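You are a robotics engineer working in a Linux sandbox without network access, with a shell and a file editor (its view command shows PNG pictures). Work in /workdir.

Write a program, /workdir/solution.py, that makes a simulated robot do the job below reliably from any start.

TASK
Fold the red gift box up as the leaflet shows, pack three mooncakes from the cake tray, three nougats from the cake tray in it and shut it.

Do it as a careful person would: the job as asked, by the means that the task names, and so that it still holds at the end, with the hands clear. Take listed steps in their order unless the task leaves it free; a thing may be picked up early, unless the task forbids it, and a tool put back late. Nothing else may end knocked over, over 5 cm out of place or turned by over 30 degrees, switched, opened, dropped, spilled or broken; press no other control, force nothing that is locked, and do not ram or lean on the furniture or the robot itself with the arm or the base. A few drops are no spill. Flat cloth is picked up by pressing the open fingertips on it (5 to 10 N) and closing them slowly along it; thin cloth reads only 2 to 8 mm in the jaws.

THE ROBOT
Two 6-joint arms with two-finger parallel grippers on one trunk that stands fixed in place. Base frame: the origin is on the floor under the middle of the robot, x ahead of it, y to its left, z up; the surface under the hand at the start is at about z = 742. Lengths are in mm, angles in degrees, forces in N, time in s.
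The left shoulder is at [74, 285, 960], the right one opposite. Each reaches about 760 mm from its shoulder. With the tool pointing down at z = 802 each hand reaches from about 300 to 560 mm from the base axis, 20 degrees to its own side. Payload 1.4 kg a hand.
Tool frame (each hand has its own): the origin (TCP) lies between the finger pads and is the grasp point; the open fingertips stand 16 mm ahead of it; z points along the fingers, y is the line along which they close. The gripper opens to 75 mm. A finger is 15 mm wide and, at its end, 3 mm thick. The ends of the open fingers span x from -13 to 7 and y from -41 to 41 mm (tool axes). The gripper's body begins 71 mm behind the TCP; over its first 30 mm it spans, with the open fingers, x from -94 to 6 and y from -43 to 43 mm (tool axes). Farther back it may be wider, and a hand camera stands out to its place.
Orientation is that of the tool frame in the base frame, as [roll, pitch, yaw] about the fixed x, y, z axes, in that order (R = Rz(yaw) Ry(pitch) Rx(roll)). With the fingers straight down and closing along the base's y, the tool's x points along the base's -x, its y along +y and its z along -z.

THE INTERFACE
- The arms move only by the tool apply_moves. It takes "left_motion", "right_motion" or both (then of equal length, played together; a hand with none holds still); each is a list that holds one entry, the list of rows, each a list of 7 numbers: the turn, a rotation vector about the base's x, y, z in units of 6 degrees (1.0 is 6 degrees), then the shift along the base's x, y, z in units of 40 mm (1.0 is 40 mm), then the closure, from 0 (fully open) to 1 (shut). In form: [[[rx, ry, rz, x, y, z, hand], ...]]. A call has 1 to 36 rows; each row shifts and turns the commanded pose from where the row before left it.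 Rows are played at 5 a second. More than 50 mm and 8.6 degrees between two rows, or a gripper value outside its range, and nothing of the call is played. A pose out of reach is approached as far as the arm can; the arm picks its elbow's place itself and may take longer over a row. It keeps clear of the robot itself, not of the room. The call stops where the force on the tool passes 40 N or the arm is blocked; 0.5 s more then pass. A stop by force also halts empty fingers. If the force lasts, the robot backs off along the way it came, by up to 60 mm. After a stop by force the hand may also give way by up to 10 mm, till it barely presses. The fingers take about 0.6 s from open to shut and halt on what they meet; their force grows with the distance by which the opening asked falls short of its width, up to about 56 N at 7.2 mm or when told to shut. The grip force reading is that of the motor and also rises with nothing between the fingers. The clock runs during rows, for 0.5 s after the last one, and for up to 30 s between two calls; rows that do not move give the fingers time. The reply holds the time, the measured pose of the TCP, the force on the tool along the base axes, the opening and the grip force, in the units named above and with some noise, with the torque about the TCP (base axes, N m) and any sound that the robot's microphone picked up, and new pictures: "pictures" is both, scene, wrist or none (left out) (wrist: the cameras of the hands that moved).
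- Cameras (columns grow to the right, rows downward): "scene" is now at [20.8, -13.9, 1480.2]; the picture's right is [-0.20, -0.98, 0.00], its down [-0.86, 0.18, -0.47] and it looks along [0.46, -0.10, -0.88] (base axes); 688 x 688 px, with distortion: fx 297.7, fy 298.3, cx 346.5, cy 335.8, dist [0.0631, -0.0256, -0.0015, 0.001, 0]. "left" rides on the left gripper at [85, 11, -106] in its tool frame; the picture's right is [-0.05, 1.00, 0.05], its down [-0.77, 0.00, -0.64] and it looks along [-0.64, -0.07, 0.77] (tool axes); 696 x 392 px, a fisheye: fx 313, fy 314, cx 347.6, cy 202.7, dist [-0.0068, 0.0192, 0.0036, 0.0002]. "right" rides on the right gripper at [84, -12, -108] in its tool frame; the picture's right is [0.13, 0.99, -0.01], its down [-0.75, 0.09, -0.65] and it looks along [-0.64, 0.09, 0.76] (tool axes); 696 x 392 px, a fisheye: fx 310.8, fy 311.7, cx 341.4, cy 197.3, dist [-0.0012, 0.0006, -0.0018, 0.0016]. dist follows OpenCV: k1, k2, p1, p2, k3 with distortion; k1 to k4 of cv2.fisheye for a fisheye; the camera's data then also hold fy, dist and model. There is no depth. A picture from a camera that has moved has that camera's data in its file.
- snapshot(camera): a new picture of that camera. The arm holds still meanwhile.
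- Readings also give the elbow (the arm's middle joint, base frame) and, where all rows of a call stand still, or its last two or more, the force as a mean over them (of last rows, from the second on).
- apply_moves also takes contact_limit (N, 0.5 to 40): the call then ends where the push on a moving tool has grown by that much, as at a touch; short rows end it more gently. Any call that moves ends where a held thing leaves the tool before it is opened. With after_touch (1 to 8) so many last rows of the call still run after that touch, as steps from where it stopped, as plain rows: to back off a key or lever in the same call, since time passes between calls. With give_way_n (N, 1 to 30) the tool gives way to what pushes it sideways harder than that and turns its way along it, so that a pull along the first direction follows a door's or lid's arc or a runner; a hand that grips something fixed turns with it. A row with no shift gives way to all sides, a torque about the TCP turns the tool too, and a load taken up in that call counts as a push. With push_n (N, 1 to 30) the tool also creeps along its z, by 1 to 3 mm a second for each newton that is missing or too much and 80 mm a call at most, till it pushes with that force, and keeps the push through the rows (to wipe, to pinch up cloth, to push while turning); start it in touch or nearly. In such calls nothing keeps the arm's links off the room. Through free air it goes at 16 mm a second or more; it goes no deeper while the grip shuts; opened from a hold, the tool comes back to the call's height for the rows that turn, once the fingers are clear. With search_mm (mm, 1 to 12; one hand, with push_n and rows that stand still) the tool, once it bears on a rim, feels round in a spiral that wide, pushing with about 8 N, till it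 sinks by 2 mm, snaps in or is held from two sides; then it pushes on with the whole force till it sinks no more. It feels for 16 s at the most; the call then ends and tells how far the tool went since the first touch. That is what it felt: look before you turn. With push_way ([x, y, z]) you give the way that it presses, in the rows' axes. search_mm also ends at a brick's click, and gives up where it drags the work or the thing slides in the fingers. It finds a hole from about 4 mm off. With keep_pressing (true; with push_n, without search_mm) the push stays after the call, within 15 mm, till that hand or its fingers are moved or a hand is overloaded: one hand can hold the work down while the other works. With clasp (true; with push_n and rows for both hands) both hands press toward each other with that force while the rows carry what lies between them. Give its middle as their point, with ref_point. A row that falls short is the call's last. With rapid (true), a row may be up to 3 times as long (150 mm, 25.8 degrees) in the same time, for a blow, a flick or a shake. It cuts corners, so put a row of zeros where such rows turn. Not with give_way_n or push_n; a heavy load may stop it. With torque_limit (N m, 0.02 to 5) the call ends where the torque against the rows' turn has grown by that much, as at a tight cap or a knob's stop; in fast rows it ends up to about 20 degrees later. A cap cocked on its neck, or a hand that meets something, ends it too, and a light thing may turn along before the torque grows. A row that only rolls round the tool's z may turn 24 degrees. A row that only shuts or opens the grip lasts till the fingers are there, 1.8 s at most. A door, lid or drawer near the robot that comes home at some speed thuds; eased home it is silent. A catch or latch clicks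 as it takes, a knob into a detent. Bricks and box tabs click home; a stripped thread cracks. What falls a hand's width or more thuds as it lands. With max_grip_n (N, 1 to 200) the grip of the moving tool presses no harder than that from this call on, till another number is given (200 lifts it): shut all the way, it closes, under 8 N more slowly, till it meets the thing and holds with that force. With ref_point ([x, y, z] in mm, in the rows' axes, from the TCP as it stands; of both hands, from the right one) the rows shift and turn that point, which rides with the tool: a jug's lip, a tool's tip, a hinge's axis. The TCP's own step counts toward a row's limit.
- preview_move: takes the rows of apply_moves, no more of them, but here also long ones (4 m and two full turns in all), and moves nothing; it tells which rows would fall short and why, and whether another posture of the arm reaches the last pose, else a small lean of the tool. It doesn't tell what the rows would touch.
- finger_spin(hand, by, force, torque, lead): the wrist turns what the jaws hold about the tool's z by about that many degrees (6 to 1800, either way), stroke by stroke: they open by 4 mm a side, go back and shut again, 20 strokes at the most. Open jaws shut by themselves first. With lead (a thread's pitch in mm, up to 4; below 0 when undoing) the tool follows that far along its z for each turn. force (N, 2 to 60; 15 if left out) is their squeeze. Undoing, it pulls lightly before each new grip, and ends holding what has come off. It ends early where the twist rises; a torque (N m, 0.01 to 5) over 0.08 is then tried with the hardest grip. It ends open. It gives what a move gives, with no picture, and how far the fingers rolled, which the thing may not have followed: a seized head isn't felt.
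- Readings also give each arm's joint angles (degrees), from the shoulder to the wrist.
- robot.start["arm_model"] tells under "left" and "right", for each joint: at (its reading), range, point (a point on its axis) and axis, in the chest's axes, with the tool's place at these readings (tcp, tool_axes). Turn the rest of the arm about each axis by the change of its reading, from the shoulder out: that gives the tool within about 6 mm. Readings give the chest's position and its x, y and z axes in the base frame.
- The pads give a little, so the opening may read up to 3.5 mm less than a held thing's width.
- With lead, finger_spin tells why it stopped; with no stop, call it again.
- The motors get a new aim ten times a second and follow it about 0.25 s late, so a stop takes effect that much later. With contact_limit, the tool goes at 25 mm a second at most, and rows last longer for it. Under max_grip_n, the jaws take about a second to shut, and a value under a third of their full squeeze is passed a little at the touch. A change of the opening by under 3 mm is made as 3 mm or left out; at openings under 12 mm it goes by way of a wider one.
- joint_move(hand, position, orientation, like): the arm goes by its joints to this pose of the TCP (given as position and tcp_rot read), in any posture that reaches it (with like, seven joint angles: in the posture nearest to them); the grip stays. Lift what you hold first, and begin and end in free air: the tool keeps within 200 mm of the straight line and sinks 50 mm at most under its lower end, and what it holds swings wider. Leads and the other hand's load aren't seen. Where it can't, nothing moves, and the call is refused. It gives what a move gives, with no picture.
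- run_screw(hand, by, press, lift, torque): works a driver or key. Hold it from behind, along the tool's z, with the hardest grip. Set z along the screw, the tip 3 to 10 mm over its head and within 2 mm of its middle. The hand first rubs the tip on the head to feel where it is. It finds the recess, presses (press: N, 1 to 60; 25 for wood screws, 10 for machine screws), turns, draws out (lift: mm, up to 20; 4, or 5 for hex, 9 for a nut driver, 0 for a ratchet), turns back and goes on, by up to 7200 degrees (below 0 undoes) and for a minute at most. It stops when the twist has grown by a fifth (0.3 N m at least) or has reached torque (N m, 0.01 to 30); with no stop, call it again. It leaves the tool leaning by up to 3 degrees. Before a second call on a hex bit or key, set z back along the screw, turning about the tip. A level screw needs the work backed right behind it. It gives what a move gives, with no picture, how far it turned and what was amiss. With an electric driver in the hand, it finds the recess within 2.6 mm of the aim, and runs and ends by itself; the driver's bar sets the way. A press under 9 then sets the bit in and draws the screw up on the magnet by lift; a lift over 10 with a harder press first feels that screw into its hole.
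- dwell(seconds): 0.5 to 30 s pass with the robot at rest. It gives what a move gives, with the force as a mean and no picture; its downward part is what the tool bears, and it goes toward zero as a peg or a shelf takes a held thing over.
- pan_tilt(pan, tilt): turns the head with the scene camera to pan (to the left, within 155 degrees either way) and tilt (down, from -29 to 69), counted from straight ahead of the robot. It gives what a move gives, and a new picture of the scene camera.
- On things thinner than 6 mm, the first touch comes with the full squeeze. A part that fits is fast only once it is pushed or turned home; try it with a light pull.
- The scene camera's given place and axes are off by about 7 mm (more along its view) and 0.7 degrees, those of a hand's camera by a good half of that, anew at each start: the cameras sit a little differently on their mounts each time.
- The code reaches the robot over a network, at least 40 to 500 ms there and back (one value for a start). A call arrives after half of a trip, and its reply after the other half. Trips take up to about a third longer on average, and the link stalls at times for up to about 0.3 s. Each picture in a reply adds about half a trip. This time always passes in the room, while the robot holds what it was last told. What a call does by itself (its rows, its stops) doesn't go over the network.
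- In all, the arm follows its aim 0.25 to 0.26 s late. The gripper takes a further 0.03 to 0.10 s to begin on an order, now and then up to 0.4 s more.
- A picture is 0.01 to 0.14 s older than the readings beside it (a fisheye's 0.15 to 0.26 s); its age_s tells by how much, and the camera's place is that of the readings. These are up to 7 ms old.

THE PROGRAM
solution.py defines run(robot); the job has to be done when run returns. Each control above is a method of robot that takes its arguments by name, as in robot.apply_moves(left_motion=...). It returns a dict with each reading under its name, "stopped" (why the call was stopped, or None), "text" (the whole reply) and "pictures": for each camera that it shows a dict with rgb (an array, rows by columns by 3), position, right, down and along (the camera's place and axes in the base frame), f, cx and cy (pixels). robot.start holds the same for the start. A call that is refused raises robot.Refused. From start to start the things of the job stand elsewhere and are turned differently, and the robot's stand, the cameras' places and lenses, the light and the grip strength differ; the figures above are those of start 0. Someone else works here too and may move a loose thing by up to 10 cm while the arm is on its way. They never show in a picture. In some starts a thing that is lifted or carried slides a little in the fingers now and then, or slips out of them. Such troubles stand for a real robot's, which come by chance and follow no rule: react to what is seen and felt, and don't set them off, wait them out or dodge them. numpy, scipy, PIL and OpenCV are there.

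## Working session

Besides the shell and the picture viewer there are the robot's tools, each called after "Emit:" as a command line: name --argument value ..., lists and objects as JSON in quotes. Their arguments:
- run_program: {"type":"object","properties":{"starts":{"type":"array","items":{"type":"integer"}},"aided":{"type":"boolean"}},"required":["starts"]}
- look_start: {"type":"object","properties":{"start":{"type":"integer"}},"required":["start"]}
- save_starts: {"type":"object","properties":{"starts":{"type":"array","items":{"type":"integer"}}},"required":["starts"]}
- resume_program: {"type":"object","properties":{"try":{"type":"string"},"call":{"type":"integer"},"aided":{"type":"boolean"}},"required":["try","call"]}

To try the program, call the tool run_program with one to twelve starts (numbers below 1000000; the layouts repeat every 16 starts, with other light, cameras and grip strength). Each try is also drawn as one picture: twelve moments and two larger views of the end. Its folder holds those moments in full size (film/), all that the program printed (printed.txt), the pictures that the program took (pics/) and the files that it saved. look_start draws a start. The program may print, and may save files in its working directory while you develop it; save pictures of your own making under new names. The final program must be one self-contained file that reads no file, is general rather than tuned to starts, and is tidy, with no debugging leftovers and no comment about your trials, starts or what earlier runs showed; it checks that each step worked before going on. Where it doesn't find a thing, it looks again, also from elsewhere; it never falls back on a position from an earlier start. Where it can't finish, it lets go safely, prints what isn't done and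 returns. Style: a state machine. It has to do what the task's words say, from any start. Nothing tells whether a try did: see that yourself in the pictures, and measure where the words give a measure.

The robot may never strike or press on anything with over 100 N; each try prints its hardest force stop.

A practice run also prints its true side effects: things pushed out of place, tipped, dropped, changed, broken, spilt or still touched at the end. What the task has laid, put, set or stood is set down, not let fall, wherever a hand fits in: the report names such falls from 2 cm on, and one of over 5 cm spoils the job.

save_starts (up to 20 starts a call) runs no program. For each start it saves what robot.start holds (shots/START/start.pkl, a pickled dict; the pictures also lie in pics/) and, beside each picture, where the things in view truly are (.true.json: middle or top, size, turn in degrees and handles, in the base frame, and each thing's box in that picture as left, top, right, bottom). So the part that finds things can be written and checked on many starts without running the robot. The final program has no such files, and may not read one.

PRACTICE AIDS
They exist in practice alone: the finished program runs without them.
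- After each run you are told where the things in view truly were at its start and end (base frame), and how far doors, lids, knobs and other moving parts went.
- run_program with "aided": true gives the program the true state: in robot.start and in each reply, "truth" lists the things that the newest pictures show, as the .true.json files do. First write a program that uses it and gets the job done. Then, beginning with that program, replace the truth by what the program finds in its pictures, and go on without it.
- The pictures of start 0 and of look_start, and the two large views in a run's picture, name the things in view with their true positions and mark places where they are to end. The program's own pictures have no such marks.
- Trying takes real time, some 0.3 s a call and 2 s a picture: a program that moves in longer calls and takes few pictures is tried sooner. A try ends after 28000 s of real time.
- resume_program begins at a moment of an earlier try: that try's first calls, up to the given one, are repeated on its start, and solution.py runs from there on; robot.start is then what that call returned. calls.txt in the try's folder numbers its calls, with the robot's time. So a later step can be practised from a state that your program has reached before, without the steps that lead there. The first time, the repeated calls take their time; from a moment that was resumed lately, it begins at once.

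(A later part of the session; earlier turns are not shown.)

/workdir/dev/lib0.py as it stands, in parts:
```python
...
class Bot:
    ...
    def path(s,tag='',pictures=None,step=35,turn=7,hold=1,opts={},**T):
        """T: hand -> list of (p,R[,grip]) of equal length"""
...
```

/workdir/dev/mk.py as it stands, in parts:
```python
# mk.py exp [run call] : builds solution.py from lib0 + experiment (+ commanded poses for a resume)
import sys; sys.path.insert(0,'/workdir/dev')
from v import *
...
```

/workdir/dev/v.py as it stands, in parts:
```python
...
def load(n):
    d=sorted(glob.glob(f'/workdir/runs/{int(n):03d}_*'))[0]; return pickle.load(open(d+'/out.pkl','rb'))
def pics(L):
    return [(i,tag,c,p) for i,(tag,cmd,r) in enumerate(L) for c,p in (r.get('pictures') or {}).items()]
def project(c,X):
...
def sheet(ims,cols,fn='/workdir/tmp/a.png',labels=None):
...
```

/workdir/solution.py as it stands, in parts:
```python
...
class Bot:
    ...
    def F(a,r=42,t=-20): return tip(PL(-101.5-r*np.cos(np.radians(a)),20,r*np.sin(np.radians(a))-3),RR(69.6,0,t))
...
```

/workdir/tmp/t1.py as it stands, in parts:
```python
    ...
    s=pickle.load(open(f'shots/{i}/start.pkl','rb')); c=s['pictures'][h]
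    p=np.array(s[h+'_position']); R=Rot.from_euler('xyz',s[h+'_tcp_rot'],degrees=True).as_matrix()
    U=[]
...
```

View /workdir/tmp/a.png

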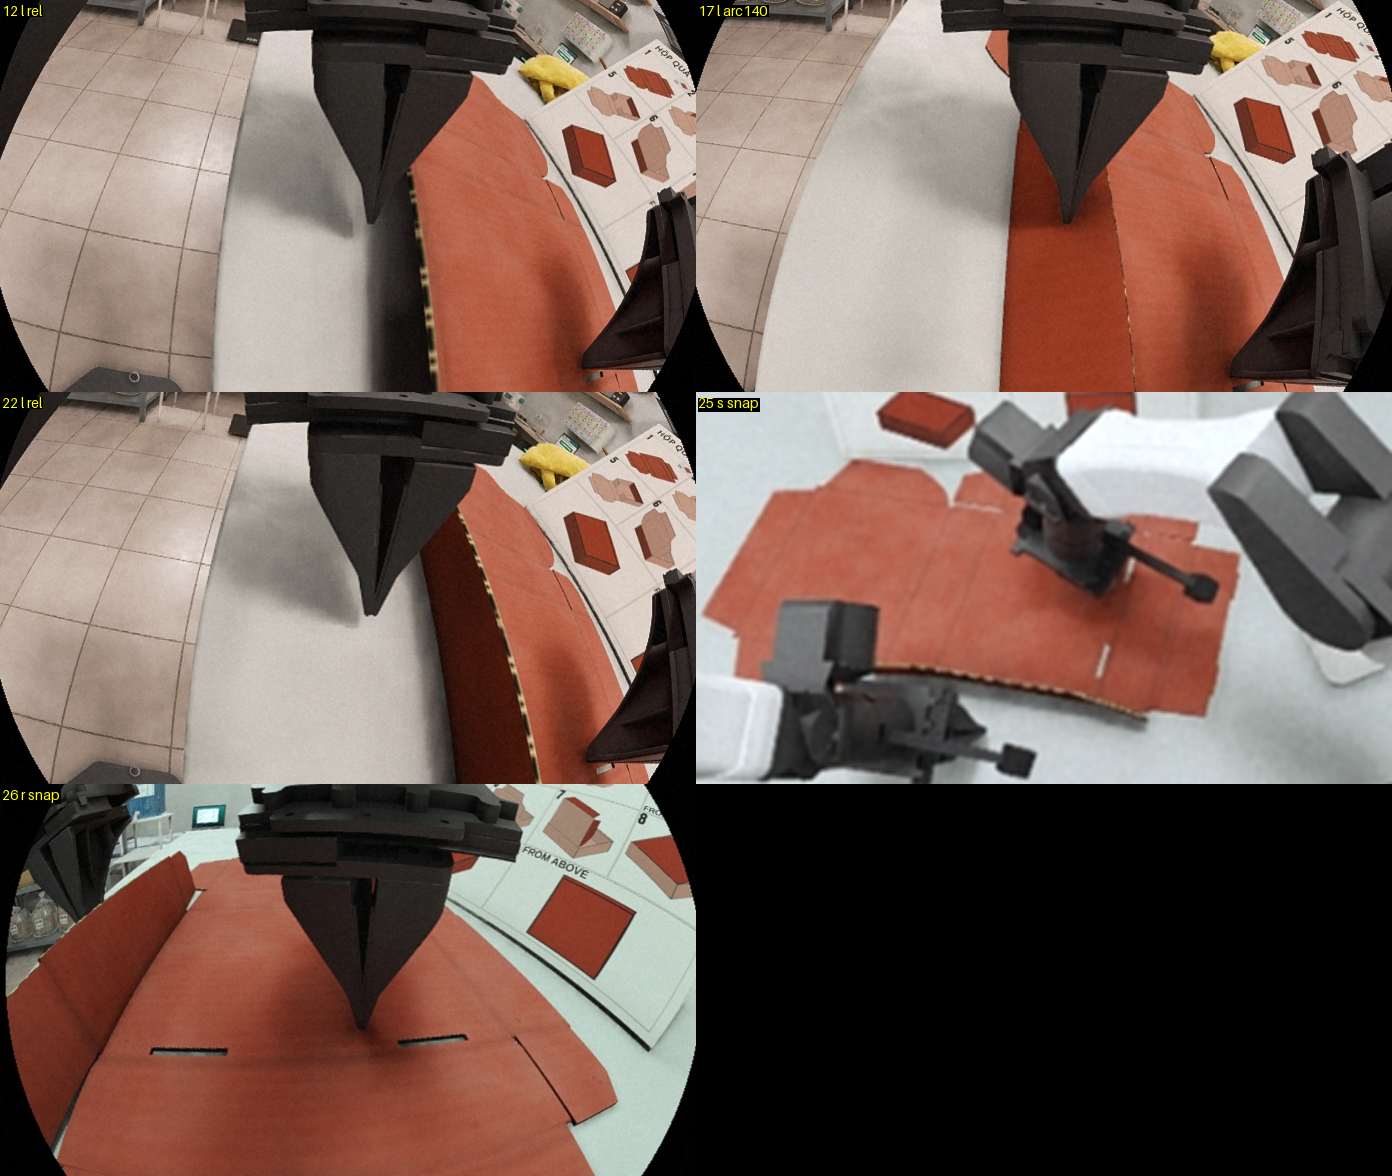

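```bash
mkdir -p /workdir/src && cd /workdir && cat > src/a_geometry.py <<'E'
"""Fold a flat gift box as its leaflet shows, pack the cakes in it and shut it.

Lengths are in mm, angles in degrees and forces in N. Poses are 4 x 4 matrices;
the pose of a hand is that of the point midway between its fingertips.
"""
from collections import namedtuple

import cv2
import numpy as np
from scipy.optimize import least_squares
from scipy.spatial.transform import Rotation

# ---------------------------------------------------------------- geometry

X, Y, Z = np.eye(3)


def turn(axis, degrees):
    return cv2.Rodrigues(np.asarray(axis, float) * np.radians(degrees))[0]


def frame(rotation=np.eye(3), origin=(0, 0, 0)):
    pose = np.eye(4)
    pose[:3, :3], pose[:3, 3] = rotation, origin
    return pose


def about(point, axis, degrees):
    rotation = turn(axis, degrees)
    return frame(rotation, point - rotation @ point)


def shifted(pose, shift):
    return frame(pose[:3, :3], pose[:3, 3] + shift)


def apply(pose, points):
    return np.asarray(points, float) @ pose[:3, :3].T + pose[:3, 3]


def between(start, end):
    """The turn (a rotation vector) and the shift from one pose to another."""
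    rotation = Rotation.from_matrix(end[:3, :3] @ start[:3, :3].T)
    return rotation.as_rotvec(degrees=True), end[:3, 3] - start[:3, 3]


def length(vectors):
    return np.linalg.norm(vectors, axis=-1)


def unit(vectors):
    return vectors / np.maximum(length(vectors), 1e-9)[..., None]


def heading(degrees):
    return turn(Z, degrees) @ X


def bearing(vector):
    return np.degrees(np.arctan2(vector[1], vector[0]))


def wrapped(degrees, period=360):
    return (degrees + period / 2) % period - period / 2


# ---------------------------------------------------------------- the arms

HANDS = {"left": 1, "right": -1}
TIP = frame(origin=(2, 0, 16))
JOINT_RANGE = np.array([[-148, 173], [-88, 118], [14, 175], [-88, 88], [2, 178], [-118, 118]])
JOINT_STIFFNESS = np.array([80, 80, 80, 10, 10, 10]) * 1000 * np.pi / 180  # N mm per degree


def attitude(yaw, pitch=0, roll=0):
    """Fingers down with the camera trailing behind `yaw`; pitch points them ahead, roll to the left."""
    return turn(Z, yaw) @ turn(Y, -pitch) @ turn(X, roll) @ np.diag([-1.0, 1, -1])


class Posture:
    """The joints of an arm that put its fingertips at a pose."""

    def __init__(self, hand, pose):
        side, tool = HANDS[hand], pose[:3, :3]
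        foot = np.array([60.0, 300 * side, 960])
        wrist = apply(pose, (-46, 0, -182.5))
        azimuth = bearing(wrist - foot)
        out, across = heading(azimuth), heading(azimuth + 90)
        link = unit(tool[:, 2] - across * (tool[:, 2] @ across))
        shoulder, knuckle = foot + 20 * out, wrist - 74 * link
        span = knuckle - shoulder
        stretch = (span @ span - 264 ** 2 - 252.2 ** 2) / (2 * 264 * 252.2)
        bend = np.arccos(np.clip(stretch, -1, 1))
        lift = np.arctan2(span @ out, span[2]) - np.arctan2(252.2 * np.sin(bend), 264 + 252.2 * np.cos(bend))
        elbow = shoulder + 264 * (out * np.sin(lift) + Z * np.cos(lift))
        slope = np.arctan2(link @ out, link[2]) % (2 * np.pi)
        swing = np.cross(across, link)
        spin = np.arctan2(np.cross(swing, tool[:, 0]) @ tool[:, 2], swing @ tool[:, 0])
        lift, bend, slope, lean, spin = np.degrees([lift, bend, slope, np.arcsin(tool[:, 2] @ across), spin])
        self.angles = np.array([-side * azimuth, lift, bend + 13.8, slope - lift - bend - 13.8,
                                90 + side * lean, -side * spin])
        self.margin = -90 * stretch if stretch > 1 else np.min([self.angles - JOINT_RANGE[:, 0],
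                                                                JOINT_RANGE[:, 1] - self.angles])
        self.pose = pose
        self.points = np.array([foot, shoulder, elbow, knuckle, wrist, wrist])
        self.axes = np.array([Z, across, across, across, swing, tool[:, 2]])

    def displacement(self, offsets):
        """The motion of the hand when each joint turns by its offset."""
        return np.linalg.multi_dot([about(*joint) for joint in zip(self.points, self.axes, offsets)])

    def torques(self, point, force):
        return (np.cross(point - self.points, force) * self.axes).sum(1)

    def weight(self):
        """The torque of the arm's own weight on each joint, in N m."""
        hand = self.torques(apply(self.pose, (-35, 0, -110)), -10 * Z)
        wrist = self.torques(self.points[3], -10 * Z) * [1, 1, 1, 0, 0, 0]
        elbow = self.torques(self.points[2], -12 * Z) * [1, 1, 0, 0, 0, 0]
        return (hand + wrist + elbow) / 1000


# ---------------------------------------------------------------- the box

# The flat blank in the box frame: the origin is in the middle of the floor, x points to the
# right side and y to the lid. The first two corners of an outline are the ends of its crease.
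CARD = 3.0
Panel = namedtuple("Panel", "parent corners hinge outward")


def make_panels():
    outlines = {
        "floor": (None, [(-101.5, -86.5), (101.5, -86.5), (101.5, 86.7), (-101.5, 86.7)]),
        "front wall": ("floor", [(-103, -86.5), (103, -86.5), (103, -139.6), (-103, -139.6)]),
        "wall top": ("front wall", [(-100, -139.6), (100, -139.6), (100, -146.4), (-100, -146.4)]),
        "inner wall": ("wall top", [(-99, -146.4), (99, -146.4), (96.5, -196), (-96.5, -196)]),
        "back wall": ("floor", [(-103, 86.7), (103, 86.7), (103, 140), (-103, 140)]),
        "lid": ("back wall", [(-97, 140), (97, 140), (97, 303), (-97, 303)]),
        "lid flap": ("lid", [(-90, 303), (90, 303), (80, 347), (-80, 347)]),
    }
    ear = np.array([(104, 83.3), (152.5, 83.3), (152.5, 122.5), (142.5, 142.5), (104, 142.5)])
    wall = np.array([(101.5, -84), (101.5, 84), (154.5, 84), (154.5, -84)])
    wing = np.array([(97, 295.5), (97, 146.5), (112, 155), (126, 171), (141, 196), (141, 279)])
    for side, sign in (("left", -1), ("right", 1)):
        outlines[side + " side"] = ("floor", wall * (sign, 1))
        outlines[side + " front ear"] = (side + " side", ear * (sign, -1))
        outlines[side + " back ear"] = (side + " side", ear * (sign, 1))
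        outlines[side + " lid wing"] = ("lid", wing * (sign, 1))
    panels = {}
    for name, (parent, outline) in outlines.items():
        corners = np.c_[outline, np.zeros(len(outline))]
        hinge = corners[:2].mean(0)
        normal = unit(np.cross(corners[1] - corners[0], Z))
        panels[name] = Panel(parent, corners, hinge, normal * np.sign(normal @ (corners[2] - hinge)))
    return panels


PANELS = make_panels()
FOLDS = list(PANELS)[1:]


def panel_poses(box, angles):
    """For each panel, the pose that takes the flat blank to where that panel is."""
    poses = {"floor": box}
    for name in FOLDS:
        parent, _, hinge, outward = PANELS[name]
        poses[name] = poses[parent] @ about(hinge, np.cross(outward, Z), angles[name])
    return poses


def carried_by(fold, name):
    return name is not None and (name == fold or carried_by(fold, PANELS[name].parent))


def borders(corners):
    """The start, the end and the outward normal of each border of a convex outline."""
    ends = np.roll(corners, -1, 0)
    normals = unit(np.cross(ends - corners, Z))
    return corners, ends, normals * np.sign(normals[0] @ (corners[0] - corners.mean(0)))


def make_marks():
    """Points along all borders: their panel, place and outward normal, and whether the card is cut there."""
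    marks = []
    for index, (name, panel) in enumerate(PANELS.items()):
        creases = [other.hinge for key, other in PANELS.items() if name in (key, other.parent)]
        for start, end, normal in zip(*borders(panel.corners)):
            cut = all(abs((hinge - start) @ normal) > 1 for hinge in creases)
            for share in np.linspace(0, 1, int(length(end - start) / 5) + 2)[1:-1]:
                marks.append((index, start + share * (end - start), normal, cut))
    return [np.array(column) for column in zip(*marks)]


MARK_PANEL, MARK_PLACE, MARK_NORMAL, MARK_CUT = make_marks()
BORDERS = [borders(panel.corners) for panel in PANELS.values()]
CARRIES = np.array([[carried_by(fold, name) for fold in FOLDS] for name in PANELS])


E
cat > src/b_sight.py <<'E'
# ---------------------------------------------------------------- seeing

TABLE_HEIGHT = 742.0


def disc(radius):
    return cv2.getStructuringElement(cv2.MORPH_ELLIPSE, (2 * radius + 1,) * 2)


def sample(image, pixels):
    pixels = np.clip(pixels, -9, 9999).astype(np.float32)
    return cv2.remap(image, pixels[..., 0], pixels[..., 1], cv2.INTER_LINEAR)


class View:
    """One picture, with the postures in which the arms were read."""

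    def __init__(self, camera, picture, postures):
        self.camera, self.picture, self.postures = camera, picture, postures
        axes = Rotation.from_matrix(np.column_stack([picture[key] for key in ("right", "down", "along")]))
        self.pose = self.given = frame(axes.as_matrix(), picture["position"])
        self.rgb = cv2.GaussianBlur(np.asarray(picture["rgb"], np.float32), (0, 0), 0.7)
        red, green = self.rgb[..., 0], self.rgb[..., 1]
        self.redness = (red - green) / (red + green + 30)
        dark = ((self.rgb.max(2) < 100) & (red - green < 22)).astype(np.uint8)
        hidden = cv2.dilate(cv2.erode(dark, disc(2 if camera == "scene" else 4)), disc(4 if camera == "scene" else 8))
        if camera == "scene":
            for posture in postures.values():
                for point in np.concatenate([np.linspace(*posture.points[i:i + 2], 12) for i in (1, 2)]):
                    radius = 55 * picture["f"] / ((point - self.pose[:3, 3]) @ self.pose[:3, 2])
                    centre = np.clip(self.project(point + 25 * Z), -999, 1999)
                    cv2.circle(hidden, centre.astype(int).tolist(), int(abs(radius)), 1, -1)
        self.clear = 1 - hidden.astype(np.float32)

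    def project(self, points):
        x, y, z = np.moveaxis((points - self.pose[:3, 3]) @ self.pose[:3, :3], -1, 0)
        lens = self.picture
        k = lens["dist"]
        if lens["model"] == "fisheye":
            radius = np.hypot(x, y) + 1e-9
            angle = np.minimum(np.arctan2(radius, z), 1.6)
            scale = angle * np.polyval([*k[::-1], 1], angle ** 2) / radius
            u, v = x * scale, y * scale
        else:
            x, y = x / z, y / z
            square = np.minimum(x * x + y * y, 3)
            scale = np.polyval([k[4], k[1], k[0], 1], square)
            u = x * scale + 2 * k[2] * x * y + k[3] * (square + 2 * x * x)
            v = y * scale + 2 * k[3] * x * y + k[2] * (square + 2 * y * y)
        return np.stack([lens["cx"] + lens["f"] * u, lens["cy"] + lens["fy"] * v], -1)

    def fingertip(self, tip, root):
        """The pixel of the dark fingertip that is expected at `tip`."""
        tip, root = self.project(np.array([tip, root]))
        grid = tip + np.stack(np.meshgrid(*[np.arange(-80, 80, 0.4)] * 2), -1)
        dark = (sample(self.rgb, grid).max(2) < 95).astype(np.uint8)
        labels = cv2.connectedComponents(cv2.morphologyEx(dark, cv2.MORPH_OPEN, disc(3)))[1]
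        pixels = grid[labels == np.bincount(labels[(length(grid - root) < 15) & (labels > 0)], minlength=1).argmax()]
        ahead = pixels @ unit(tip - root)
        return pixels[ahead > ahead.max() - 1.5].mean(0) + 0.7 * unit(tip - root)

    def edges(self, poses, marks=slice(None)):
        """Those marks at which red should end in this picture: panel, point, pixel, direction and scale."""
        stack = np.array(list(poses.values()))
        panel, eye = MARK_PANEL[marks], self.pose[:3, 3]
        rotation = stack[panel, :3, :3]
        points = np.einsum("nij,nj->ni", rotation, MARK_PLACE[marks]) + stack[panel, :3, 3]
        outward, face = np.einsum("nij,nj->ni", rotation, MARK_NORMAL[marks]), rotation[:, :, 2]
        sight = unit(eye - points)
        facing = (face * sight).sum(1)
        points = points + face * np.sign(facing)[:, None] * CARD / 2
        pixels, along, beyond = self.project(np.array([points, points + np.cross(face, outward), points + outward]))
        across = unit(along - pixels)[:, ::-1] * (1, -1)
        across *= np.sign((across * (beyond - pixels)).sum(1))[:, None]
        scale = self.picture["f"] / length(eye - points)
        covered, backed = np.zeros((2, len(points)), bool)
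        for index, (pose, (starts, _, normals)) in enumerate(zip(stack, BORDERS)):
            origin = (eye - pose[:3, 3]) @ pose[:3, :3]
            rays = np.array([points - eye, points + 4 * outward - eye]) @ pose[:3, :3]
            share = -origin[2] / (rays[..., 2] + 1e-9)
            outside = ((origin + share[..., None] * rays) @ normals.T - (starts * normals).sum(1)).max(2)
            met = (share > 0) & (panel != index)
            covered |= met[0] & (outside[0] < 3) & (share[0] < 1)
            backed |= met[1] & (outside[1] < 1)
        cut_shows = MARK_CUT[marks] & ((outward * sight).sum(1) * CARD * scale > 0.7) & (points[:, 2] > stack[0, 2, 3] + 8)
        keep = ~covered & (~backed | cut_shows) & (abs(facing) > 0.12) & (sample(self.clear, pixels[None])[0] > 0.99)
        return panel[keep], points[keep], pixels[keep], across[keep], scale[keep]

    def steps(self, pixels, across, offsets):
        """How sharply red ends at each offset from each pixel."""
        line = pixels[:, None] + offsets[..., None] * across[:, None]
        before, after = line - 1.2 * across[:, None], line + 1.2 * across[:, None]
        inside = sample(self.redness, before)
        return (inside - sample(self.redness, after)) * (inside > 0.12) * (sample(self.clear, after) > 0.99)


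class Belief:
    """A Kalman filter over the box's pose and creases and over the errors of arms and cameras."""

    SPREAD = {
        "box": [30, 30, 10, 5],
        "folds": [0.2] * len(FOLDS),
        "scene": [5, 5, 9, 0.7, 0.7, 0.7],
        **{hand: [1.0, 1.0, 1.0, 2.5, 2.5, 2.5] for hand in HANDS},
        **{hand + " sag": [0.01, 0.1, 0.1, 0.7, 0.7, 0.01] for hand in HANDS},
        **{hand + " camera": [0.4, 0.4, 0.4, 0.4, 0.4, 0.4] for hand in HANDS},
    }
    PLAY = np.array([0.15, 0.1, 0.1, 0.4, 0.4, 0.4])

    def __init__(self):
        ends = np.cumsum([len(spread) for spread in self.SPREAD.values()])
        self.slot = {key: np.arange(end - len(self.SPREAD[key]), end) for key, end in zip(self.SPREAD, ends)}
        self.mean = np.zeros(ends[-1])
        self.covariance = np.diag(np.concatenate(list(self.SPREAD.values())) ** 2.0)
        self.mount = {}

    @property
    def box(self):
        *origin, yaw = self.mean[self.slot["box"]]
        return frame(turn(Z, yaw), origin)

    @property
    def angles(self):
        return dict(zip(FOLDS, self.mean[self.slot["folds"]]))

    def poses(self, angles=()):
        return panel_poses(self.box, {**self.angles, **dict(angles)})

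    def expect_box(self, pose, spread):
        slot = self.slot["box"][[0, 1, 3]]
        self.mean[slot] = *pose[:2, 3], bearing(pose[:, 0])
        self.covariance[slot, slot] += (spread * np.array([1, 1, 0.4])) ** 2

    def expect_fold(self, name, angle, spread=6):
        index = self.slot["folds"][FOLDS.index(name)]
        self.mean[index] = angle
        self.covariance[index, :] = self.covariance[:, index] = 0
        self.covariance[index, index] = spread ** 2

    def arm_error(self, hand, posture, play=0):
        """The motion from where a hand is read to where it is."""
        sag = self.mean[self.slot[hand + " sag"]] * posture.weight()
        return posture.displacement(self.mean[self.slot[hand]] + sag + play)

    def find_mount(self, view):
        """Find how a hand camera sits from its open fingertips; tell whether they were seen."""
        hand = view.postures[view.camera].pose
        tips, roots = np.array([[(2, y, 0) for y in (-38.7, 38.7)], [(-3, y, -30) for y in (-41, 41)]])
        seen = [view.fingertip(*apply(hand, pair)) for pair in zip(tips, roots)]
        fit = least_squares(lambda shift: (view.project(apply(hand, tips - shift)) - seen).ravel(), np.zeros(3))
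        if length(fit.x) < 20 and abs(fit.fun).max() < 1.5:
            self.mount[view.camera] = fit.x
        return view.camera in self.mount

    def place(self, view, play=0):
        """Put a view's camera where it is believed to be."""
        if view.camera == "scene":
            error, anchor = self.mean[self.slot["scene"]], view.given
            view.anchor = view.pose = anchor @ frame(turn(error[3:], 1), error[:3])
        else:
            error, posture = self.mean[self.slot[view.camera + " camera"]], view.postures[view.camera]
            view.anchor = self.arm_error(view.camera, posture, play) @ posture.pose
            mount = frame(turn(error[3:], 1), error[:3] + self.mount[view.camera])
            view.pose = view.anchor @ mount @ np.linalg.inv(posture.pose) @ view.given
        return view

    def sensitivity(self, view, poses, edges):
        """How far each edge moves in a picture with each number of the state, and with the joints' play."""
        panel, points, pixels, across, _ = edges
        shift = ((view.project(points + 0.1 * np.eye(3)[:, None]) - pixels) * across).sum(2).T * 10

        def turning(centres, axes):
            return np.radians(np.cross(points, shift) @ axes.T + shift @ np.cross(centres, axes).T)

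        rows, play = np.zeros((len(points), len(self.mean))), np.zeros((len(points), 6))
        rows[:, self.slot["box"]] = np.c_[shift, turning(self.box[:3, 3], Z[None])]
        hinges = np.array([apply(poses[name], PANELS[name].hinge) for name in FOLDS])
        axes = np.array([poses[name][:3, :3] @ np.cross(PANELS[name].outward, Z) for name in FOLDS])
        rows[:, self.slot["folds"]] = turning(hinges, axes) * CARRIES[panel]
        camera = -np.c_[shift @ view.anchor[:3, :3], turning(view.anchor[:3, 3], view.anchor[:3, :3].T)]
        if view.camera == "scene":
            rows[:, self.slot["scene"]] = camera
        else:
            posture = view.postures[view.camera]
            play = -turning(posture.points, posture.axes)
            rows[:, self.slot[view.camera]] = play
            rows[:, self.slot[view.camera + " sag"]] = play * posture.weight()
            rows[:, self.slot[view.camera + " camera"]] = camera
        return rows, play

    def update(self, views):
        """Fit the model's edges to pictures, searching ever more narrowly."""
        size = len(self.mean)
        prior = np.r_[self.mean, np.zeros(6 * len(views))]
        spread = np.diag(np.r_[np.zeros(size), np.tile(self.PLAY ** 2, len(views))])
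        spread[:size, :size] = self.covariance
        state, stiffness = prior.copy(), np.linalg.inv(spread)
        for width in (2.5, 1.8, 1.2, 0.8, 0.5, 0.3, 0.15, 0, 0):
            poses = self.poses()
            information, pull = stiffness.copy(), stiffness @ (prior - state)
            for number, view in enumerate(views):
                own = slice(size + 6 * number, size + 6 * number + 6)
                edges = self.place(view, state[own]).edges(poses)
                _, _, pixels, across, scale = edges
                view.agreement = 0
                if len(pixels) < 10:
                    continue
                rows = np.zeros((len(pixels), len(state)))
                rows[:, :size], rows[:, own] = self.sensitivity(view, poses, edges)
                reach = np.clip(width * np.sqrt(((rows @ spread) * rows).sum(1)), 2 + scale, 60)
                shares = np.linspace(-1, 1, 81)
                steps = view.steps(pixels, across, reach[:, None] * shares)
                best = (steps / (1 + shares ** 2)).argmax(1)
                found = (steps.max(1) > 0.05) & (abs(shares[best]) < 1)
                miss = reach * shares[best]
                weight = found / (1 + (3 * shares[best]) ** 2) / (4 + 4 * scale ** 2 + reach ** 2 / 4)
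                information += (rows.T * weight) @ rows
                pull += rows.T @ (weight * miss)
                view.agreement = found.mean()
            state += np.linalg.solve(information, pull)
            self.mean = state[:size].copy()
        self.covariance = np.linalg.inv(information)[:size, :size]
        self.play = state[size:]


E
cat > dev/t.py <<'E'
# dev helpers on top of the sources
import sys,glob,pickle; sys.path.insert(0,'/workdir/dev')
for f in sorted(glob.glob('/workdir/src/*.py')): exec(compile(open(f).read(),f,'exec'))
from v import load,sheet
np.set_printoptions(precision=1,suppress=True,linewidth=170)
def rpose(r,h): return frame(Rotation.from_euler('xyz',r[h+'_tcp_rot'],degrees=True).as_matrix(),r[h+'_position'])@TIP
def views_of(r): 
    P={h:Posture(h,rpose(r,h)) for h in HANDS}
    return [View(c,p,P) for c,p in (r.get('pictures') or {}).items()]
def overlay(B,v,sc=1,place=False):
    if place: B.place(v)
    im=np.array(v.picture['rgb']); e=v.edges(B.poses()); px=e[2]
    if v.camera=='scene':
        u=v.project(apply(B.box,(0,60,0))); w=int(v.picture['f']*.5); h=int(w*392/696); k=348/w
        im=cv2.resize(cv2.getRectSubPix(im,(2*w,2*h),tuple(u)),(696,392),interpolation=cv2.INTER_CUBIC); px=(px-u)*k+(347.5,195.5)
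    else: im=im[::-1,::-1].copy(); px=(695,391)-px
    im=cv2.resize(im,None,fx=sc,fy=sc,interpolation=cv2.INTER_AREA if sc<1 else cv2.INTER_CUBIC)
    for q in (px+.5)*sc-.5: cv2.circle(im,(q*16).astype(int).tolist(),10,(0,255,255),-1,cv2.LINE_AA,4)
    return im
E
cat > tmp/t2.py <<'E'
exec(open('dev/t.py').read())
import time
L=load(3); B=Belief(); B.mean[:4]=430,120,742,-18
ims=[];last={}
for i,(tag,cmd,r) in enumerate(L):
    last={**last,'pictures':None,**r}
    if i==0:
        for v in views_of(last):
            if v.camera!='scene': B.find_mount(v)
        print(B.mount)
    if tag not in('start','blank'): continue
    for v in views_of(last):
        t=time.time(); B.update([v]); h=v.camera
        print(i,h,'%.2f %.2fs'%(v.agreement,time.time()-t),B.mean[:4],B.mean[B.slot[h]],np.round(B.mean[B.slot[h+' sag']][1:5]*10) if h!='scene' else '',B.play*10)
        ims.append(overlay(B,v,.6))
sheet(ims[:1]+ims[2:18:2],3)
E
python tmp/t2.py
```

```text
{'right': array([-5.6,  5.7,  2.7]), 'left': array([-1. , 10.4,  3.2])}
0 scene 0.99 0.04s [415.7 124.2 742.3 -20.6] [ 0.  -0.3  0.9  0.3  0.1 -0.1]  [0. 0. 0. 0. 0. 0.]
0 right 1.00 0.05s [415.1 119.  738.9 -20.8] [ 0.4  0.2  0.2  2.8  2.9 -0.6] [ 0.  0. -0. -0.] [ 0.1  0.   0.   0.7  0.7 -0.2]
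0 left 1.00 0.05s [424.3 116.9 740.3 -21.5] [-1.  -0.2  0.4 -1.   0.6 -1.2] [-0.  0.  0. -0.] [-0.2 -0.   0.  -0.3  0.1 -0.3]
18 left 1.00 0.04s [427.1 115.  739.1 -21.7] [-0.8 -0.   0.2 -1.6  0.7 -0.8] [0. 0. 3. 0.] [ 0.4  0.1 -0.  -3.3  0.3 -0.3]
19 left 1.00 0.04s [427.4 115.1 739.2 -21.8] [-0.7  0.   0.2 -1.6  0.7 -0.7] [0. 0. 3. 0.] [ 0.3 -0.2 -0.1 -0.3 -0.4  0.1]
20 left 1.00 0.04s [426.7 115.  739.4 -21.7] [-0.8 -0.   0.2 -1.7  0.8 -0.9] [0. 0. 2. 0.] [ 0.1  0.3  0.1 -2.4  2.1 -1.6]
21 left 1.00 0.04s [426.  115.3 739.6 -21.6] [-0.8 -0.1  0.2 -1.5  0.9 -1.1] [0. 0. 2. 1.] [-0.2  0.2  0.1  0.4  2.4 -1.4]
22 left 1.00 0.04s [425.7 115.3 740.3 -21.6] [-0.9 -0.1  0.1 -1.4  0.9 -1.1] [0. 0. 3. 1.] [ 0.1  0.  -0.  -0.5 -1.9  0.4]
23 left 1.00 0.04s [425.6 115.1 740.5 -21.6] [-0.9 -0.1  0.1 -1.3  0.9 -1.1] [0. 0. 4. 1.] [-0.  -0.  -0.1 -2.4  1.  -0.6]
24 left 1.00 0.04s [425.1 115.2 740.5 -21.5] [-0.9 -0.2  0.2 -1.3  1.  -1.2] [0. 0. 5. 2.] [-0.4 -0.  -0.1 -0.8  2.5 -1.6]
25 left 0.97 0.04s [424.4 115.5 742.1 -21.6] [-0.8 -0.2  0.1 -1.1  1.  -1.1] [ 0. -0.  4. -0.] [ 0.8  0.6  0.3 -1.9 -2.1  0.5]
26 left 0.93 0.04s [424.5 115.5 741.8 -21.6] [-0.8 -0.3  0.2 -1.1  1.  -1.1] [ 0.  0.  4. -0.] [-0.1 -0.1 -0.1 -0.1  1.2 -0.2]
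27 left 0.96 0.04s [424.4 115.5 741.8 -21.6] [-0.8 -0.3  0.2 -1.1  1.  -1.1] [ 0.  0.  6. -0.] [ 0.4  0.2  0.2  1.6 -1.3 -1.3]
28 left 0.99 0.04s [424.5 115.6 741.8 -21.6] [-0.8 -0.3  0.2 -1.1  1.  -1.1] [ 0.  0.  6. -0.] [ 0.3 -0.   0.   0.6 -1.  -1.4]
29 left 0.99 0.04s [424.6 115.4 741.6 -21.6] [-0.8 -0.3  0.2 -1.1  1.  -1.1] [0. 0. 6. 0.] [ 0.2  0.3  0.2  0.1 -2.   0.5]
31 right 1.00 0.04s [423.8 114.3 741.8 -21.8] [-0.4 -0.  -0.4  3.7  3.1 -0.4] [ 1. -0. -1.  1.] [-0.6  0.1  0.2  2.5  2.9 -0.3]
32 right 1.00 0.04s [423.4 113.5 742.  -21.9] [-0.6  0.  -0.2  3.5  3.2 -0.4] [ 0. -0.  0.  1.] [-1.  -1.  -0.7 -3.9  2.3  0.6]
33 right 0.90 0.04s [423.4 113.5 742.  -21.9] [-0.6  0.  -0.2  3.5  3.2 -0.4] [ 0. -0.  0.  1.] [ 0.  -0.2 -0.1 -0.9 -0.6 -1.1]
34 right 0.89 0.04s [423.5 114.1 742.2 -21.8] [-0.5 -0.1 -0.4  3.8  3.4 -0.3] [ 0. -0.  4.  1.] [ 0.3  0.3  0.3  5.9 -0.1  2. ]
```

View /workdir/tmp/a.png

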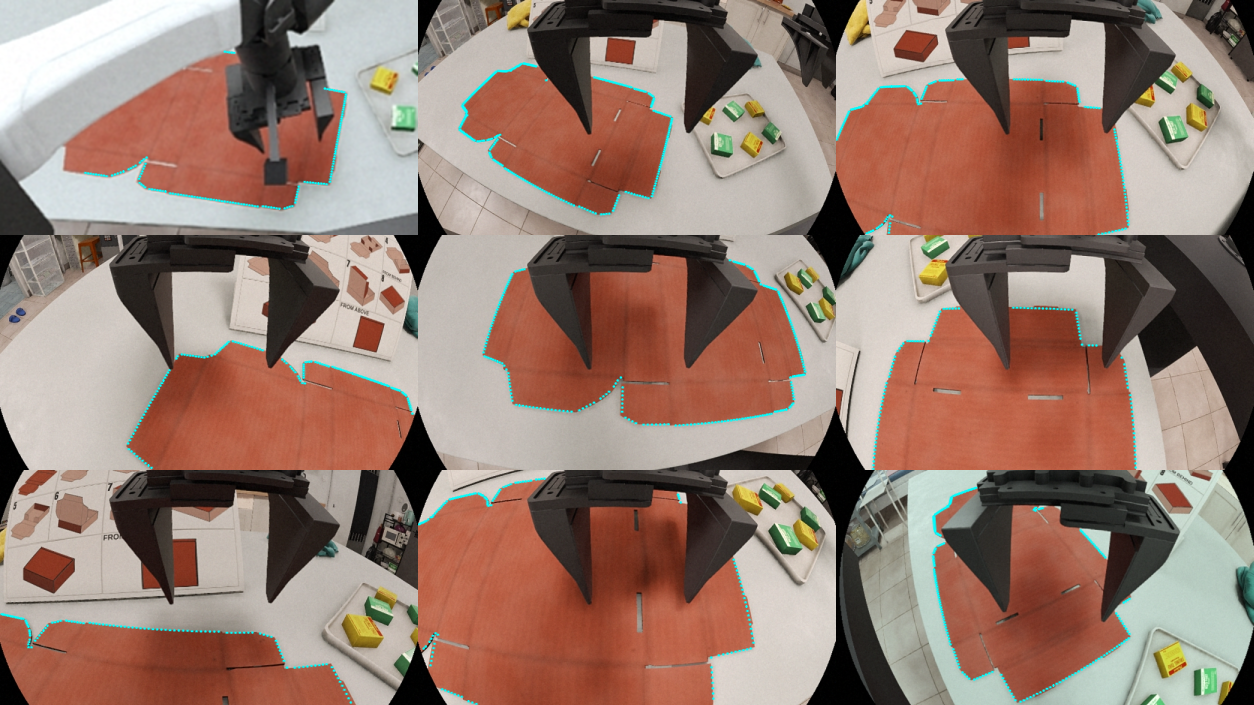

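```bash
cd /workdir && cat > src/c_arms.py <<'E'
# ---------------------------------------------------------------- moving

OPEN = 75.0
Goal = namedtuple("Goal", "pose opening force", defaults=(None, np.zeros(3)))


class Trouble(Exception):
    """A step did not go as planned."""


class Arms:
    """Moves the hands to true poses, and leads the soft joints so that they give a wanted force."""

    def __init__(self, robot, belief):
        self.robot, self.belief, self.reading = robot, belief, robot.start
        self.command = {hand: self.read(hand) for hand in HANDS}
        self.opening = {hand: self.width(hand) for hand in HANDS}

    def read(self, hand):
        rotation = Rotation.from_euler("xyz", self.reading[hand + "_tcp_rot"], degrees=True)
        return frame(rotation.as_matrix(), self.reading[hand + "_position"]) @ TIP

    def pose(self, hand):
        return self.belief.arm_error(hand, Posture(hand, self.read(hand))) @ self.read(hand)

    def tip(self, hand):
        return self.pose(hand)[:3, 3]

    def width(self, hand):
        return self.reading[hand + "_gripper_width"]

    def aim(self, hand, goal):
        pose = goal.pose
        for _ in range(2):
            posture = Posture(hand, pose)
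            pose = np.linalg.inv(self.belief.arm_error(hand, posture)) @ goal.pose
        lead = posture.torques(pose[:3, 3], goal.force) / JOINT_STIFFNESS
        return posture.displacement(lead) @ pose

    def move(self, step=40.0, settle=0, options=(), **paths):
        """Take hands through lists of goals, `step` mm a row; tell why that was stopped, if it was."""
        track = {hand: [(self.command[hand], self.opening[hand])] for hand in paths}
        for goals in zip(*paths.values()):
            legs = {hand: between(track[hand][-1][0], self.aim(hand, goal)) for hand, goal in zip(paths, goals)}
            count = int(max(max(length(spin) / 8, length(shift) / step) for spin, shift in legs.values())) + 1
            for (hand, (spin, shift)), goal in zip(legs.items(), goals):
                pose, opening = track[hand][-1]
                change = 0 if goal.opening is None else goal.opening - opening
                track[hand] += [(frame(turn(spin, share) @ pose[:3, :3], pose[:3, 3] + share * shift),
                                 opening + share * change) for share in np.arange(1, count + 1) / count]
        for points in track.values():
            points += points[-1:] * settle
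        for first in range(0, len(points) - 1, 36):
            parts = {hand: points[first:first + 37] for hand, points in track.items()}
            motions = {hand + "_motion": [list(map(self.row, part, part[1:]))] for hand, part in parts.items()}
            self.reading = self.robot.apply_moves(**motions, **dict(options))
            stopped = self.reading["stopped"] or ("out of reach" if "out of reach" in self.reading["text"] else None)
            for hand, part in parts.items():
                self.command[hand], self.opening[hand] = part[-1]
            if stopped:
                self.command = {hand: self.read(hand) for hand in HANDS}
                raise Trouble(stopped)

    @staticmethod
    def row(start, end):
        spin, shift = between(*(pose @ np.linalg.inv(TIP) for pose, _ in (start, end)))
        return np.r_[spin / 6, shift / 40, np.clip(1 - end[1] / OPEN, 0, 1)].tolist()

    def wait(self, seconds):
        self.reading = self.robot.dwell(seconds=seconds)

    def view(self, camera):
        picture = self.robot.snapshot(camera=camera)["pictures"][camera]
        return View(camera, picture, {hand: Posture(hand, self.read(hand)) for hand in HANDS})


E
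cat > dev/harness.py <<'E'

# ================= dev harness
import pickle, base64, traceback, zlib
np.set_printoptions(precision=1, suppress=True, linewidth=170)
LOG = open('log.txt', 'w')
def say(*a): print(*a, file=LOG, flush=True)
def ab(n): return {'lid': 'lid'}.get(n, ''.join(w[0] for w in n.split()))
class Spy:
    def __init__(s, r, n): s.r = r; s.n = n; s.start = r.start; s.Refused = r.Refused; s.log = []; s.T = {}; s.said = {}; s.job = None; s.last = r.start; s.truth(r.start)
    def truth(s, r):
        o = ''
        for t in r.get('truth') or []:
            n = t['name'].replace('red gift box ', ''); s.T[n] = t
            v = round(t['now']) if 'now' in t else (*map(int, t['centre']), int(t['yaw']), t['tilt']) if n == 'red gift box' else 0
            if v != s.said.get(n, 0): s.said[n] = v; o += ' %s=%s' % (ab(n), v)
        return o
    def __getattr__(s, name):
        def call(**k):
            r = getattr(s.r, name)(**k); s.n += 1
            if name == 'preview_move': return r
            s.last = {**s.last, **r}
            o = ''
            f = lambda v: ' '.join('%.0f' % x for x in v)
            for h in HANDS:
                if h + '_motion' in k and s.job:
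                    A = s.job.arms; A.reading = r
                    o += ' %s[%s] F(%s) w%.0f' % (h[0], ' '.join('%.1f' % x for x in apply(np.linalg.inv(s.job.belief.box), A.tip(h))), f(r[h + '_contact_force']), r[h + '_gripper_width'])
            for l in r['text'].split('\n'):
                if not l.startswith(('time_s', 'left_', 'right_', 'chest', 'head pan', 'left joints allow', 'right joints allow', 'taken')): o += ' !' + l[:260]
            o += s.truth(r)
            if o: say('#%d' % s.n + o)
            s.log.append(dict(n=s.n, name=name, args=k, r={**s.last, 'pictures': r.get('pictures')}, T=dict(s.T)))
            return r
        return call
    def state(s):
        j = s.job
        return pickle.dumps((s.n, j.belief.__dict__, j.arms.command, j.arms.opening, {k: v for k, v in j.__dict__.items() if k not in ('arms', 'belief', 'robot', 'views')}))
    def mark(s, tag):
        say('== %s @%d t=%.0f' % (tag, s.n, s.last['time_s'])); open('cp%d.pkl' % s.n, 'wb').write(s.state())
_update = Belief.update
def _upd(self, views):
    before = pickle.dumps(self.__dict__); _update(self, views)
    SPY.log[-1].setdefault('fits', []).append((before, pickle.dumps(self.__dict__), [v.camera for v in views]))
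    A = self.angles; T = SPY.T
    say('   fit', ' '.join('%s%.2f' % (v.camera[0], v.agreement) for v in views), self.mean[:4],
        ' '.join('%s=%.0f' % (ab(n), A[n]) + ('(%.0f)' % T[n]['now'] if n in T and abs(T[n]['now'] - A[n]) > 3 else '') for n in FOLDS
                 if abs(A[n] - SAID.get(n, 0)) > 2 or (n in T and abs(T[n]['now'] - A[n]) > 6)))
    SAID.update(A)
SAID = {}
Belief.update = _upd
def run(robot):
    global SPY
    st = pickle.loads(zlib.decompress(base64.b64decode(STATE))) if STATE else None
    SPY = Spy(robot, st[0] if st else 0); j = SPY.job = Job(SPY)
    if st: j.belief.__dict__.update(st[1]); j.arms.command, j.arms.opening = st[2:4]; j.__dict__.update(st[4])
    try: main(j)
    except Exception: say(traceback.format_exc()[-900:])
    finally:
        SPY.mark('end')
        for e in SPY.log:
            e['r'] = dict(e['r'], pictures={c: dict(p, rgb=cv2.imencode('.jpg', np.asarray(p['rgb']), [1, 96, cv2.IMWRITE_JPEG_SAMPLING_FACTOR, cv2.IMWRITE_JPEG_SAMPLING_FACTOR_444])[1]) for c, p in (e['r']['pictures'] or {}).items()})
        pickle.dump(SPY.log, open('out2.pkl', 'wb'))
E
cat > dev/b.py <<'E'
# b.py exp [run call] : sources + harness + experiment -> solution.py ;  b.py final : sources only
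import sys,glob,base64,zlib
s=''.join(open(f).read() for f in sorted(glob.glob('/workdir/src/*.py')))
if sys.argv[1]!='final':
    st=''
    if len(sys.argv)>2:
        d=sorted(glob.glob(f'/workdir/runs/{int(sys.argv[2]):03d}_*'))[0]; st=base64.b64encode(zlib.compress(open(f'{d}/cp{sys.argv[3]}.pkl','rb').read())).decode()
    s+=open('/workdir/dev/harness.py').read()+f'STATE={st!r}\n'+open(f'/workdir/dev/{sys.argv[1]}.py').read()
compile(s,'s','exec'); open('/workdir/solution.py','w').write(s)
E
cat > src/d_job.py <<'E'
class Job:
    def __init__(self, robot):
        self.belief = Belief()
        self.arms = Arms(robot, self.belief)
E
cat > dev/e3.py <<'E'
def main(j):
    A=j.arms
    for yl,yr,w in ((0,0,0),(0,0,75),(-90,90,0),(0,90,0),(70,0,0)):
        A.move(left=[Goal(frame(attitude(yl),(380,200,860)),w)],right=[Goal(frame(attitude(yr),(380,-100,860)),w)])
        r=SPY.preview_move(left_motion=[[[0,0,0,0,-.2,0,1-w/75]]*36])
        say(yl,yr,w,r['text'][:500])
    A.move(left=[Goal(frame(attitude(0),(380,200,860)),0)],right=[Goal(frame(attitude(0),(380,-100,860)),0)])
    for y in (50,30,15,0,-10,-20):
        A.move(left=[Goal(frame(attitude(0),(380,y,860)),0)])
E
python dev/b.py e3
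```

```text
(no output)
```

Emit:
run_program --starts '[0]' --aided true

```text
start 0: the program ran to its end; ended at 18 s after 13 calls; force stops 0; side effects: none; picture: runs/019_start0/film.png
truly, at the start (base frame, mm): red gift box middle [425.0, 126.0, 744.0], turned -20.0 degrees; mooncake middle [471.0, -344.0, 756.0], turned 10.0 degrees; red gift box inside top [425.0, 128.0, 745.0], turned -20.0 degrees; mooncake middle [358.0, -272.0, 756.0], turned 133.0 degrees; mooncake middle [450.0, -170.0, 756.0], turned 145.0 degrees; nougat middle [388.0, -363.0, 756.0], turned 123.0 degrees; nougat middle [361.0, -186.0, 756.0], turned -17.0 degrees; nougat middle [459.0, -262.0, 756.0], turned 31.0 degrees; red gift box left front ear middle [265.0, 66.0, 744.0], turned to -0.0 degrees (shut 90.0, open 0.0); cake tray middle [414.0, -260.0, 749.0], turned -167.0 degrees; red gift box wall top middle [375.0, -8.0, 744.0], turned to -0.0 degrees (shut 90.0, open 0.0); red gift box inner wall middle [364.0, -35.0, 744.0], turned to -0.0 degrees (shut 90.0, open 0.0); red gift box front wall middle [385.0, 20.0, 744.0], turned to -0.0 degrees (shut 90.0, open 0.0); red gift box left side middle [305.0, 171.0, 744.0], turned to 0.0 degrees (shut 90.0, open 0.0); red gift box right front ear middle [505.0, -24.0, 744.0], turned to 0.0 degrees (shut 90.0, open 0.0); red gift box left back ear middle [344.0, 276.0, 744.0], turned to 0.0 degrees (shut 90.0, open 0.0)
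truly, at the end (base frame, mm): red gift box middle [425.0, 126.0, 744.0], turned -20.0 degrees; mooncake middle [471.0, -344.0, 756.0], turned 10.0 degrees; red gift box inside top [425.0, 128.0, 745.0], turned -20.0 degrees; mooncake middle [358.0, -272.0, 756.0], turned 133.0 degrees; mooncake middle [450.0, -170.0, 756.0], turned 145.0 degrees; nougat middle [388.0, -363.0, 756.0], turned 123.0 degrees; nougat middle [361.0, -186.0, 756.0], turned -17.0 degrees; nougat middle [459.0, -262.0, 756.0], turned 31.0 degrees; red gift box front wall middle [385.0, 20.0, 744.0], turned to -0.0 degrees (shut 90.0, open 0.0); red gift box wall top middle [375.0, -8.0, 744.0], turned to -0.0 degrees (shut 90.0, open 0.0); red gift box inner wall middle [364.0, -35.0, 744.0], turned to -0.0 degrees (shut 90.0, open 0.0); red gift box left front ear middle [265.0, 66.0, 744.0], turned to -0.0 degrees (shut 90.0, open 0.0); red gift box right front ear middle [505.0, -24.0, 744.0], turned to 0.0 degrees (shut 90.0, open 0.0); red gift box left side middle [305.0, 171.0, 744.0], turned to 0.0 degrees (shut 90.0, open 0.0); cake tray middle [414.0, -260.0, 749.0], turned -167.0 degrees; red gift box right side middle [545.0, 81.0, 744.0], turned to 0.0 degrees (shut 90.0, open 0.0)
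truly, parts that move: red gift box left front ear turns from 90 (shut) to 0 (open) degrees: -0 at the start, -0 to -0 on the way, -0 at the end; red gift box wall top turns from 90 (shut) to 0 (open) degrees: -0 at the start, -0 to -0 on the way, -0 at the end; red gift box inner wall turns from 90 (shut) to 0 (open) degrees: -0 at the start, -0 to -0 on the way, -0 at the end; red gift box front wall turns from 90 (shut) to 0 (open) degrees: -0 at the start, -0 to -0 on the way, -0 at the end; red gift box left side turns from 90 (shut) to 0 (open) degrees: 0 at the start, 0 to 0 on the way, 0 at the end; red gift box right front ear turns from 90 (shut) to 0 (open) degrees: 0 at the start, 0 to 0 on the way, 0 at the end; red gift box left back ear turns from 90 (shut) to 0 (open) degrees: 0 at the start, 0 to 0 on the way, 0 at the end; red gift box back wall turns from 90 (shut) to 0 (open) degrees: -0 at the start, -0 to -0 on the way, -0 at the end
```

```bash
cd /workdir && cut -c1-420 runs/019_start0/log.txt; tail -3 runs/019_start0/calls.txt
```

```text
#1 l[380.2 198.4 860.6] F(-4 2 -0) w0 r[378.5 -100.8 859.4] F(3 3 0) w0
0 0 0 left hand would fall short: row 20, 21, 22, 23, 24, 25, 26, 27, 28, 29, 30, 31, 32, 33, 34, 35, 36 (row 20: the arm would meet the other arm; short by 4.0 mm and 0.0 degrees; no clear posture reaches the last pose from here)
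#3 l[381.1 197.9 861.2] F(-2 0 0) w75 r[378.5 -100.7 858.9] F(-2 0 -1) w75
0 0 75 left hand would fall short: row 20, 21, 22, 23, 24, 25, 26, 27, 28, 29, 30, 31, 32, 33, 34, 35, 36 (row 20: the arm would meet the other arm; short by 4.0 mm and 0.0 degrees; no clear posture reaches the last pose from here)
#5 l[378.9 200.1 859.4] F(1 0 -0) w0 r[379.9 -100.2 859.2] F(-4 -4 0) w0
-90 90 0 left hand would fall short: row 8, 9, 10, 11, 12, 13, 14, 15, 16, 17, 18, 19, 20, 21, 22, 23, 24, 25, 26, 27, 28, 29, 30, 31, 32, 33, 34, 35, 36 (row 8: the arm would meet the other arm; short by 7.0 mm and 0.0 degrees; no clear posture reaches the last pose from here)
#7 l[378.9 200.3 859.0] F(3 -1 -0) w0 r[380.2 -100.2 859.4] F(-1 -2 -0) w0
0 90 0 left hand would fall short: row 17, 18, 19, 20, 21, 22, 23, 24, 25, 26, 27, 28, 29, 30, 31, 32, 33, 34, 35, 36 (row 17: the arm would meet the other arm; short by 3.0 mm and 0.0 degrees; no clear posture reaches the last pose from here)
#9 l[379.2 199.9 858.7] F(2 -1 0) w0 r[380.3 -100.3 859.2] F(4 2 -1) w0
70 0 0 left hand would fall short: row 28, 29, 30, 31, 32, 33, 34, 35, 36 (row 28: the arm would meet the other arm; short by 8.0 mm and 0.0 degrees; no clear posture reaches the last pose from here; it does with the tool turned by [-10.0, -28.0, 0.0] degrees about the base axes)
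#11 l[379.7 200.8 860.2] F(6 -2 0) w0 r[380.3 -100.3 859.2] F(3 3 -0) w0
#12 l[378.5 48.8 861.2] F(-6 4 -0) w0
#13 l[378.6 43.9 861.2] F(-3 3 -0) w0 !left hand out of reach, approached as far as the arm can: row 1 (row 1: the arm would meet the other arm; short by 15.0 mm and 0.0 degrees)
Traceback (most recent call last):
  File "solution.py", line 559, in run
    try: main(j)
         ~~~~^^^
  File "solution.py", line 575, in main
    A.move(left=[Goal(frame(attitude(0),(380,y,860)),0)])
    ~~~~~~^^^^^^^^^^^^^^^^^^^^^^^^^^^^^^^^^^^^^^^^^^^^^^^
  File "solution.py", line 485, in move
    raise Trouble(stopped)
<run_path>.Trouble: out of reach

== end @13 t=18
11 16.0 s apply_moves
12 17.5 s apply_moves
13 18.4 s apply_moves
```

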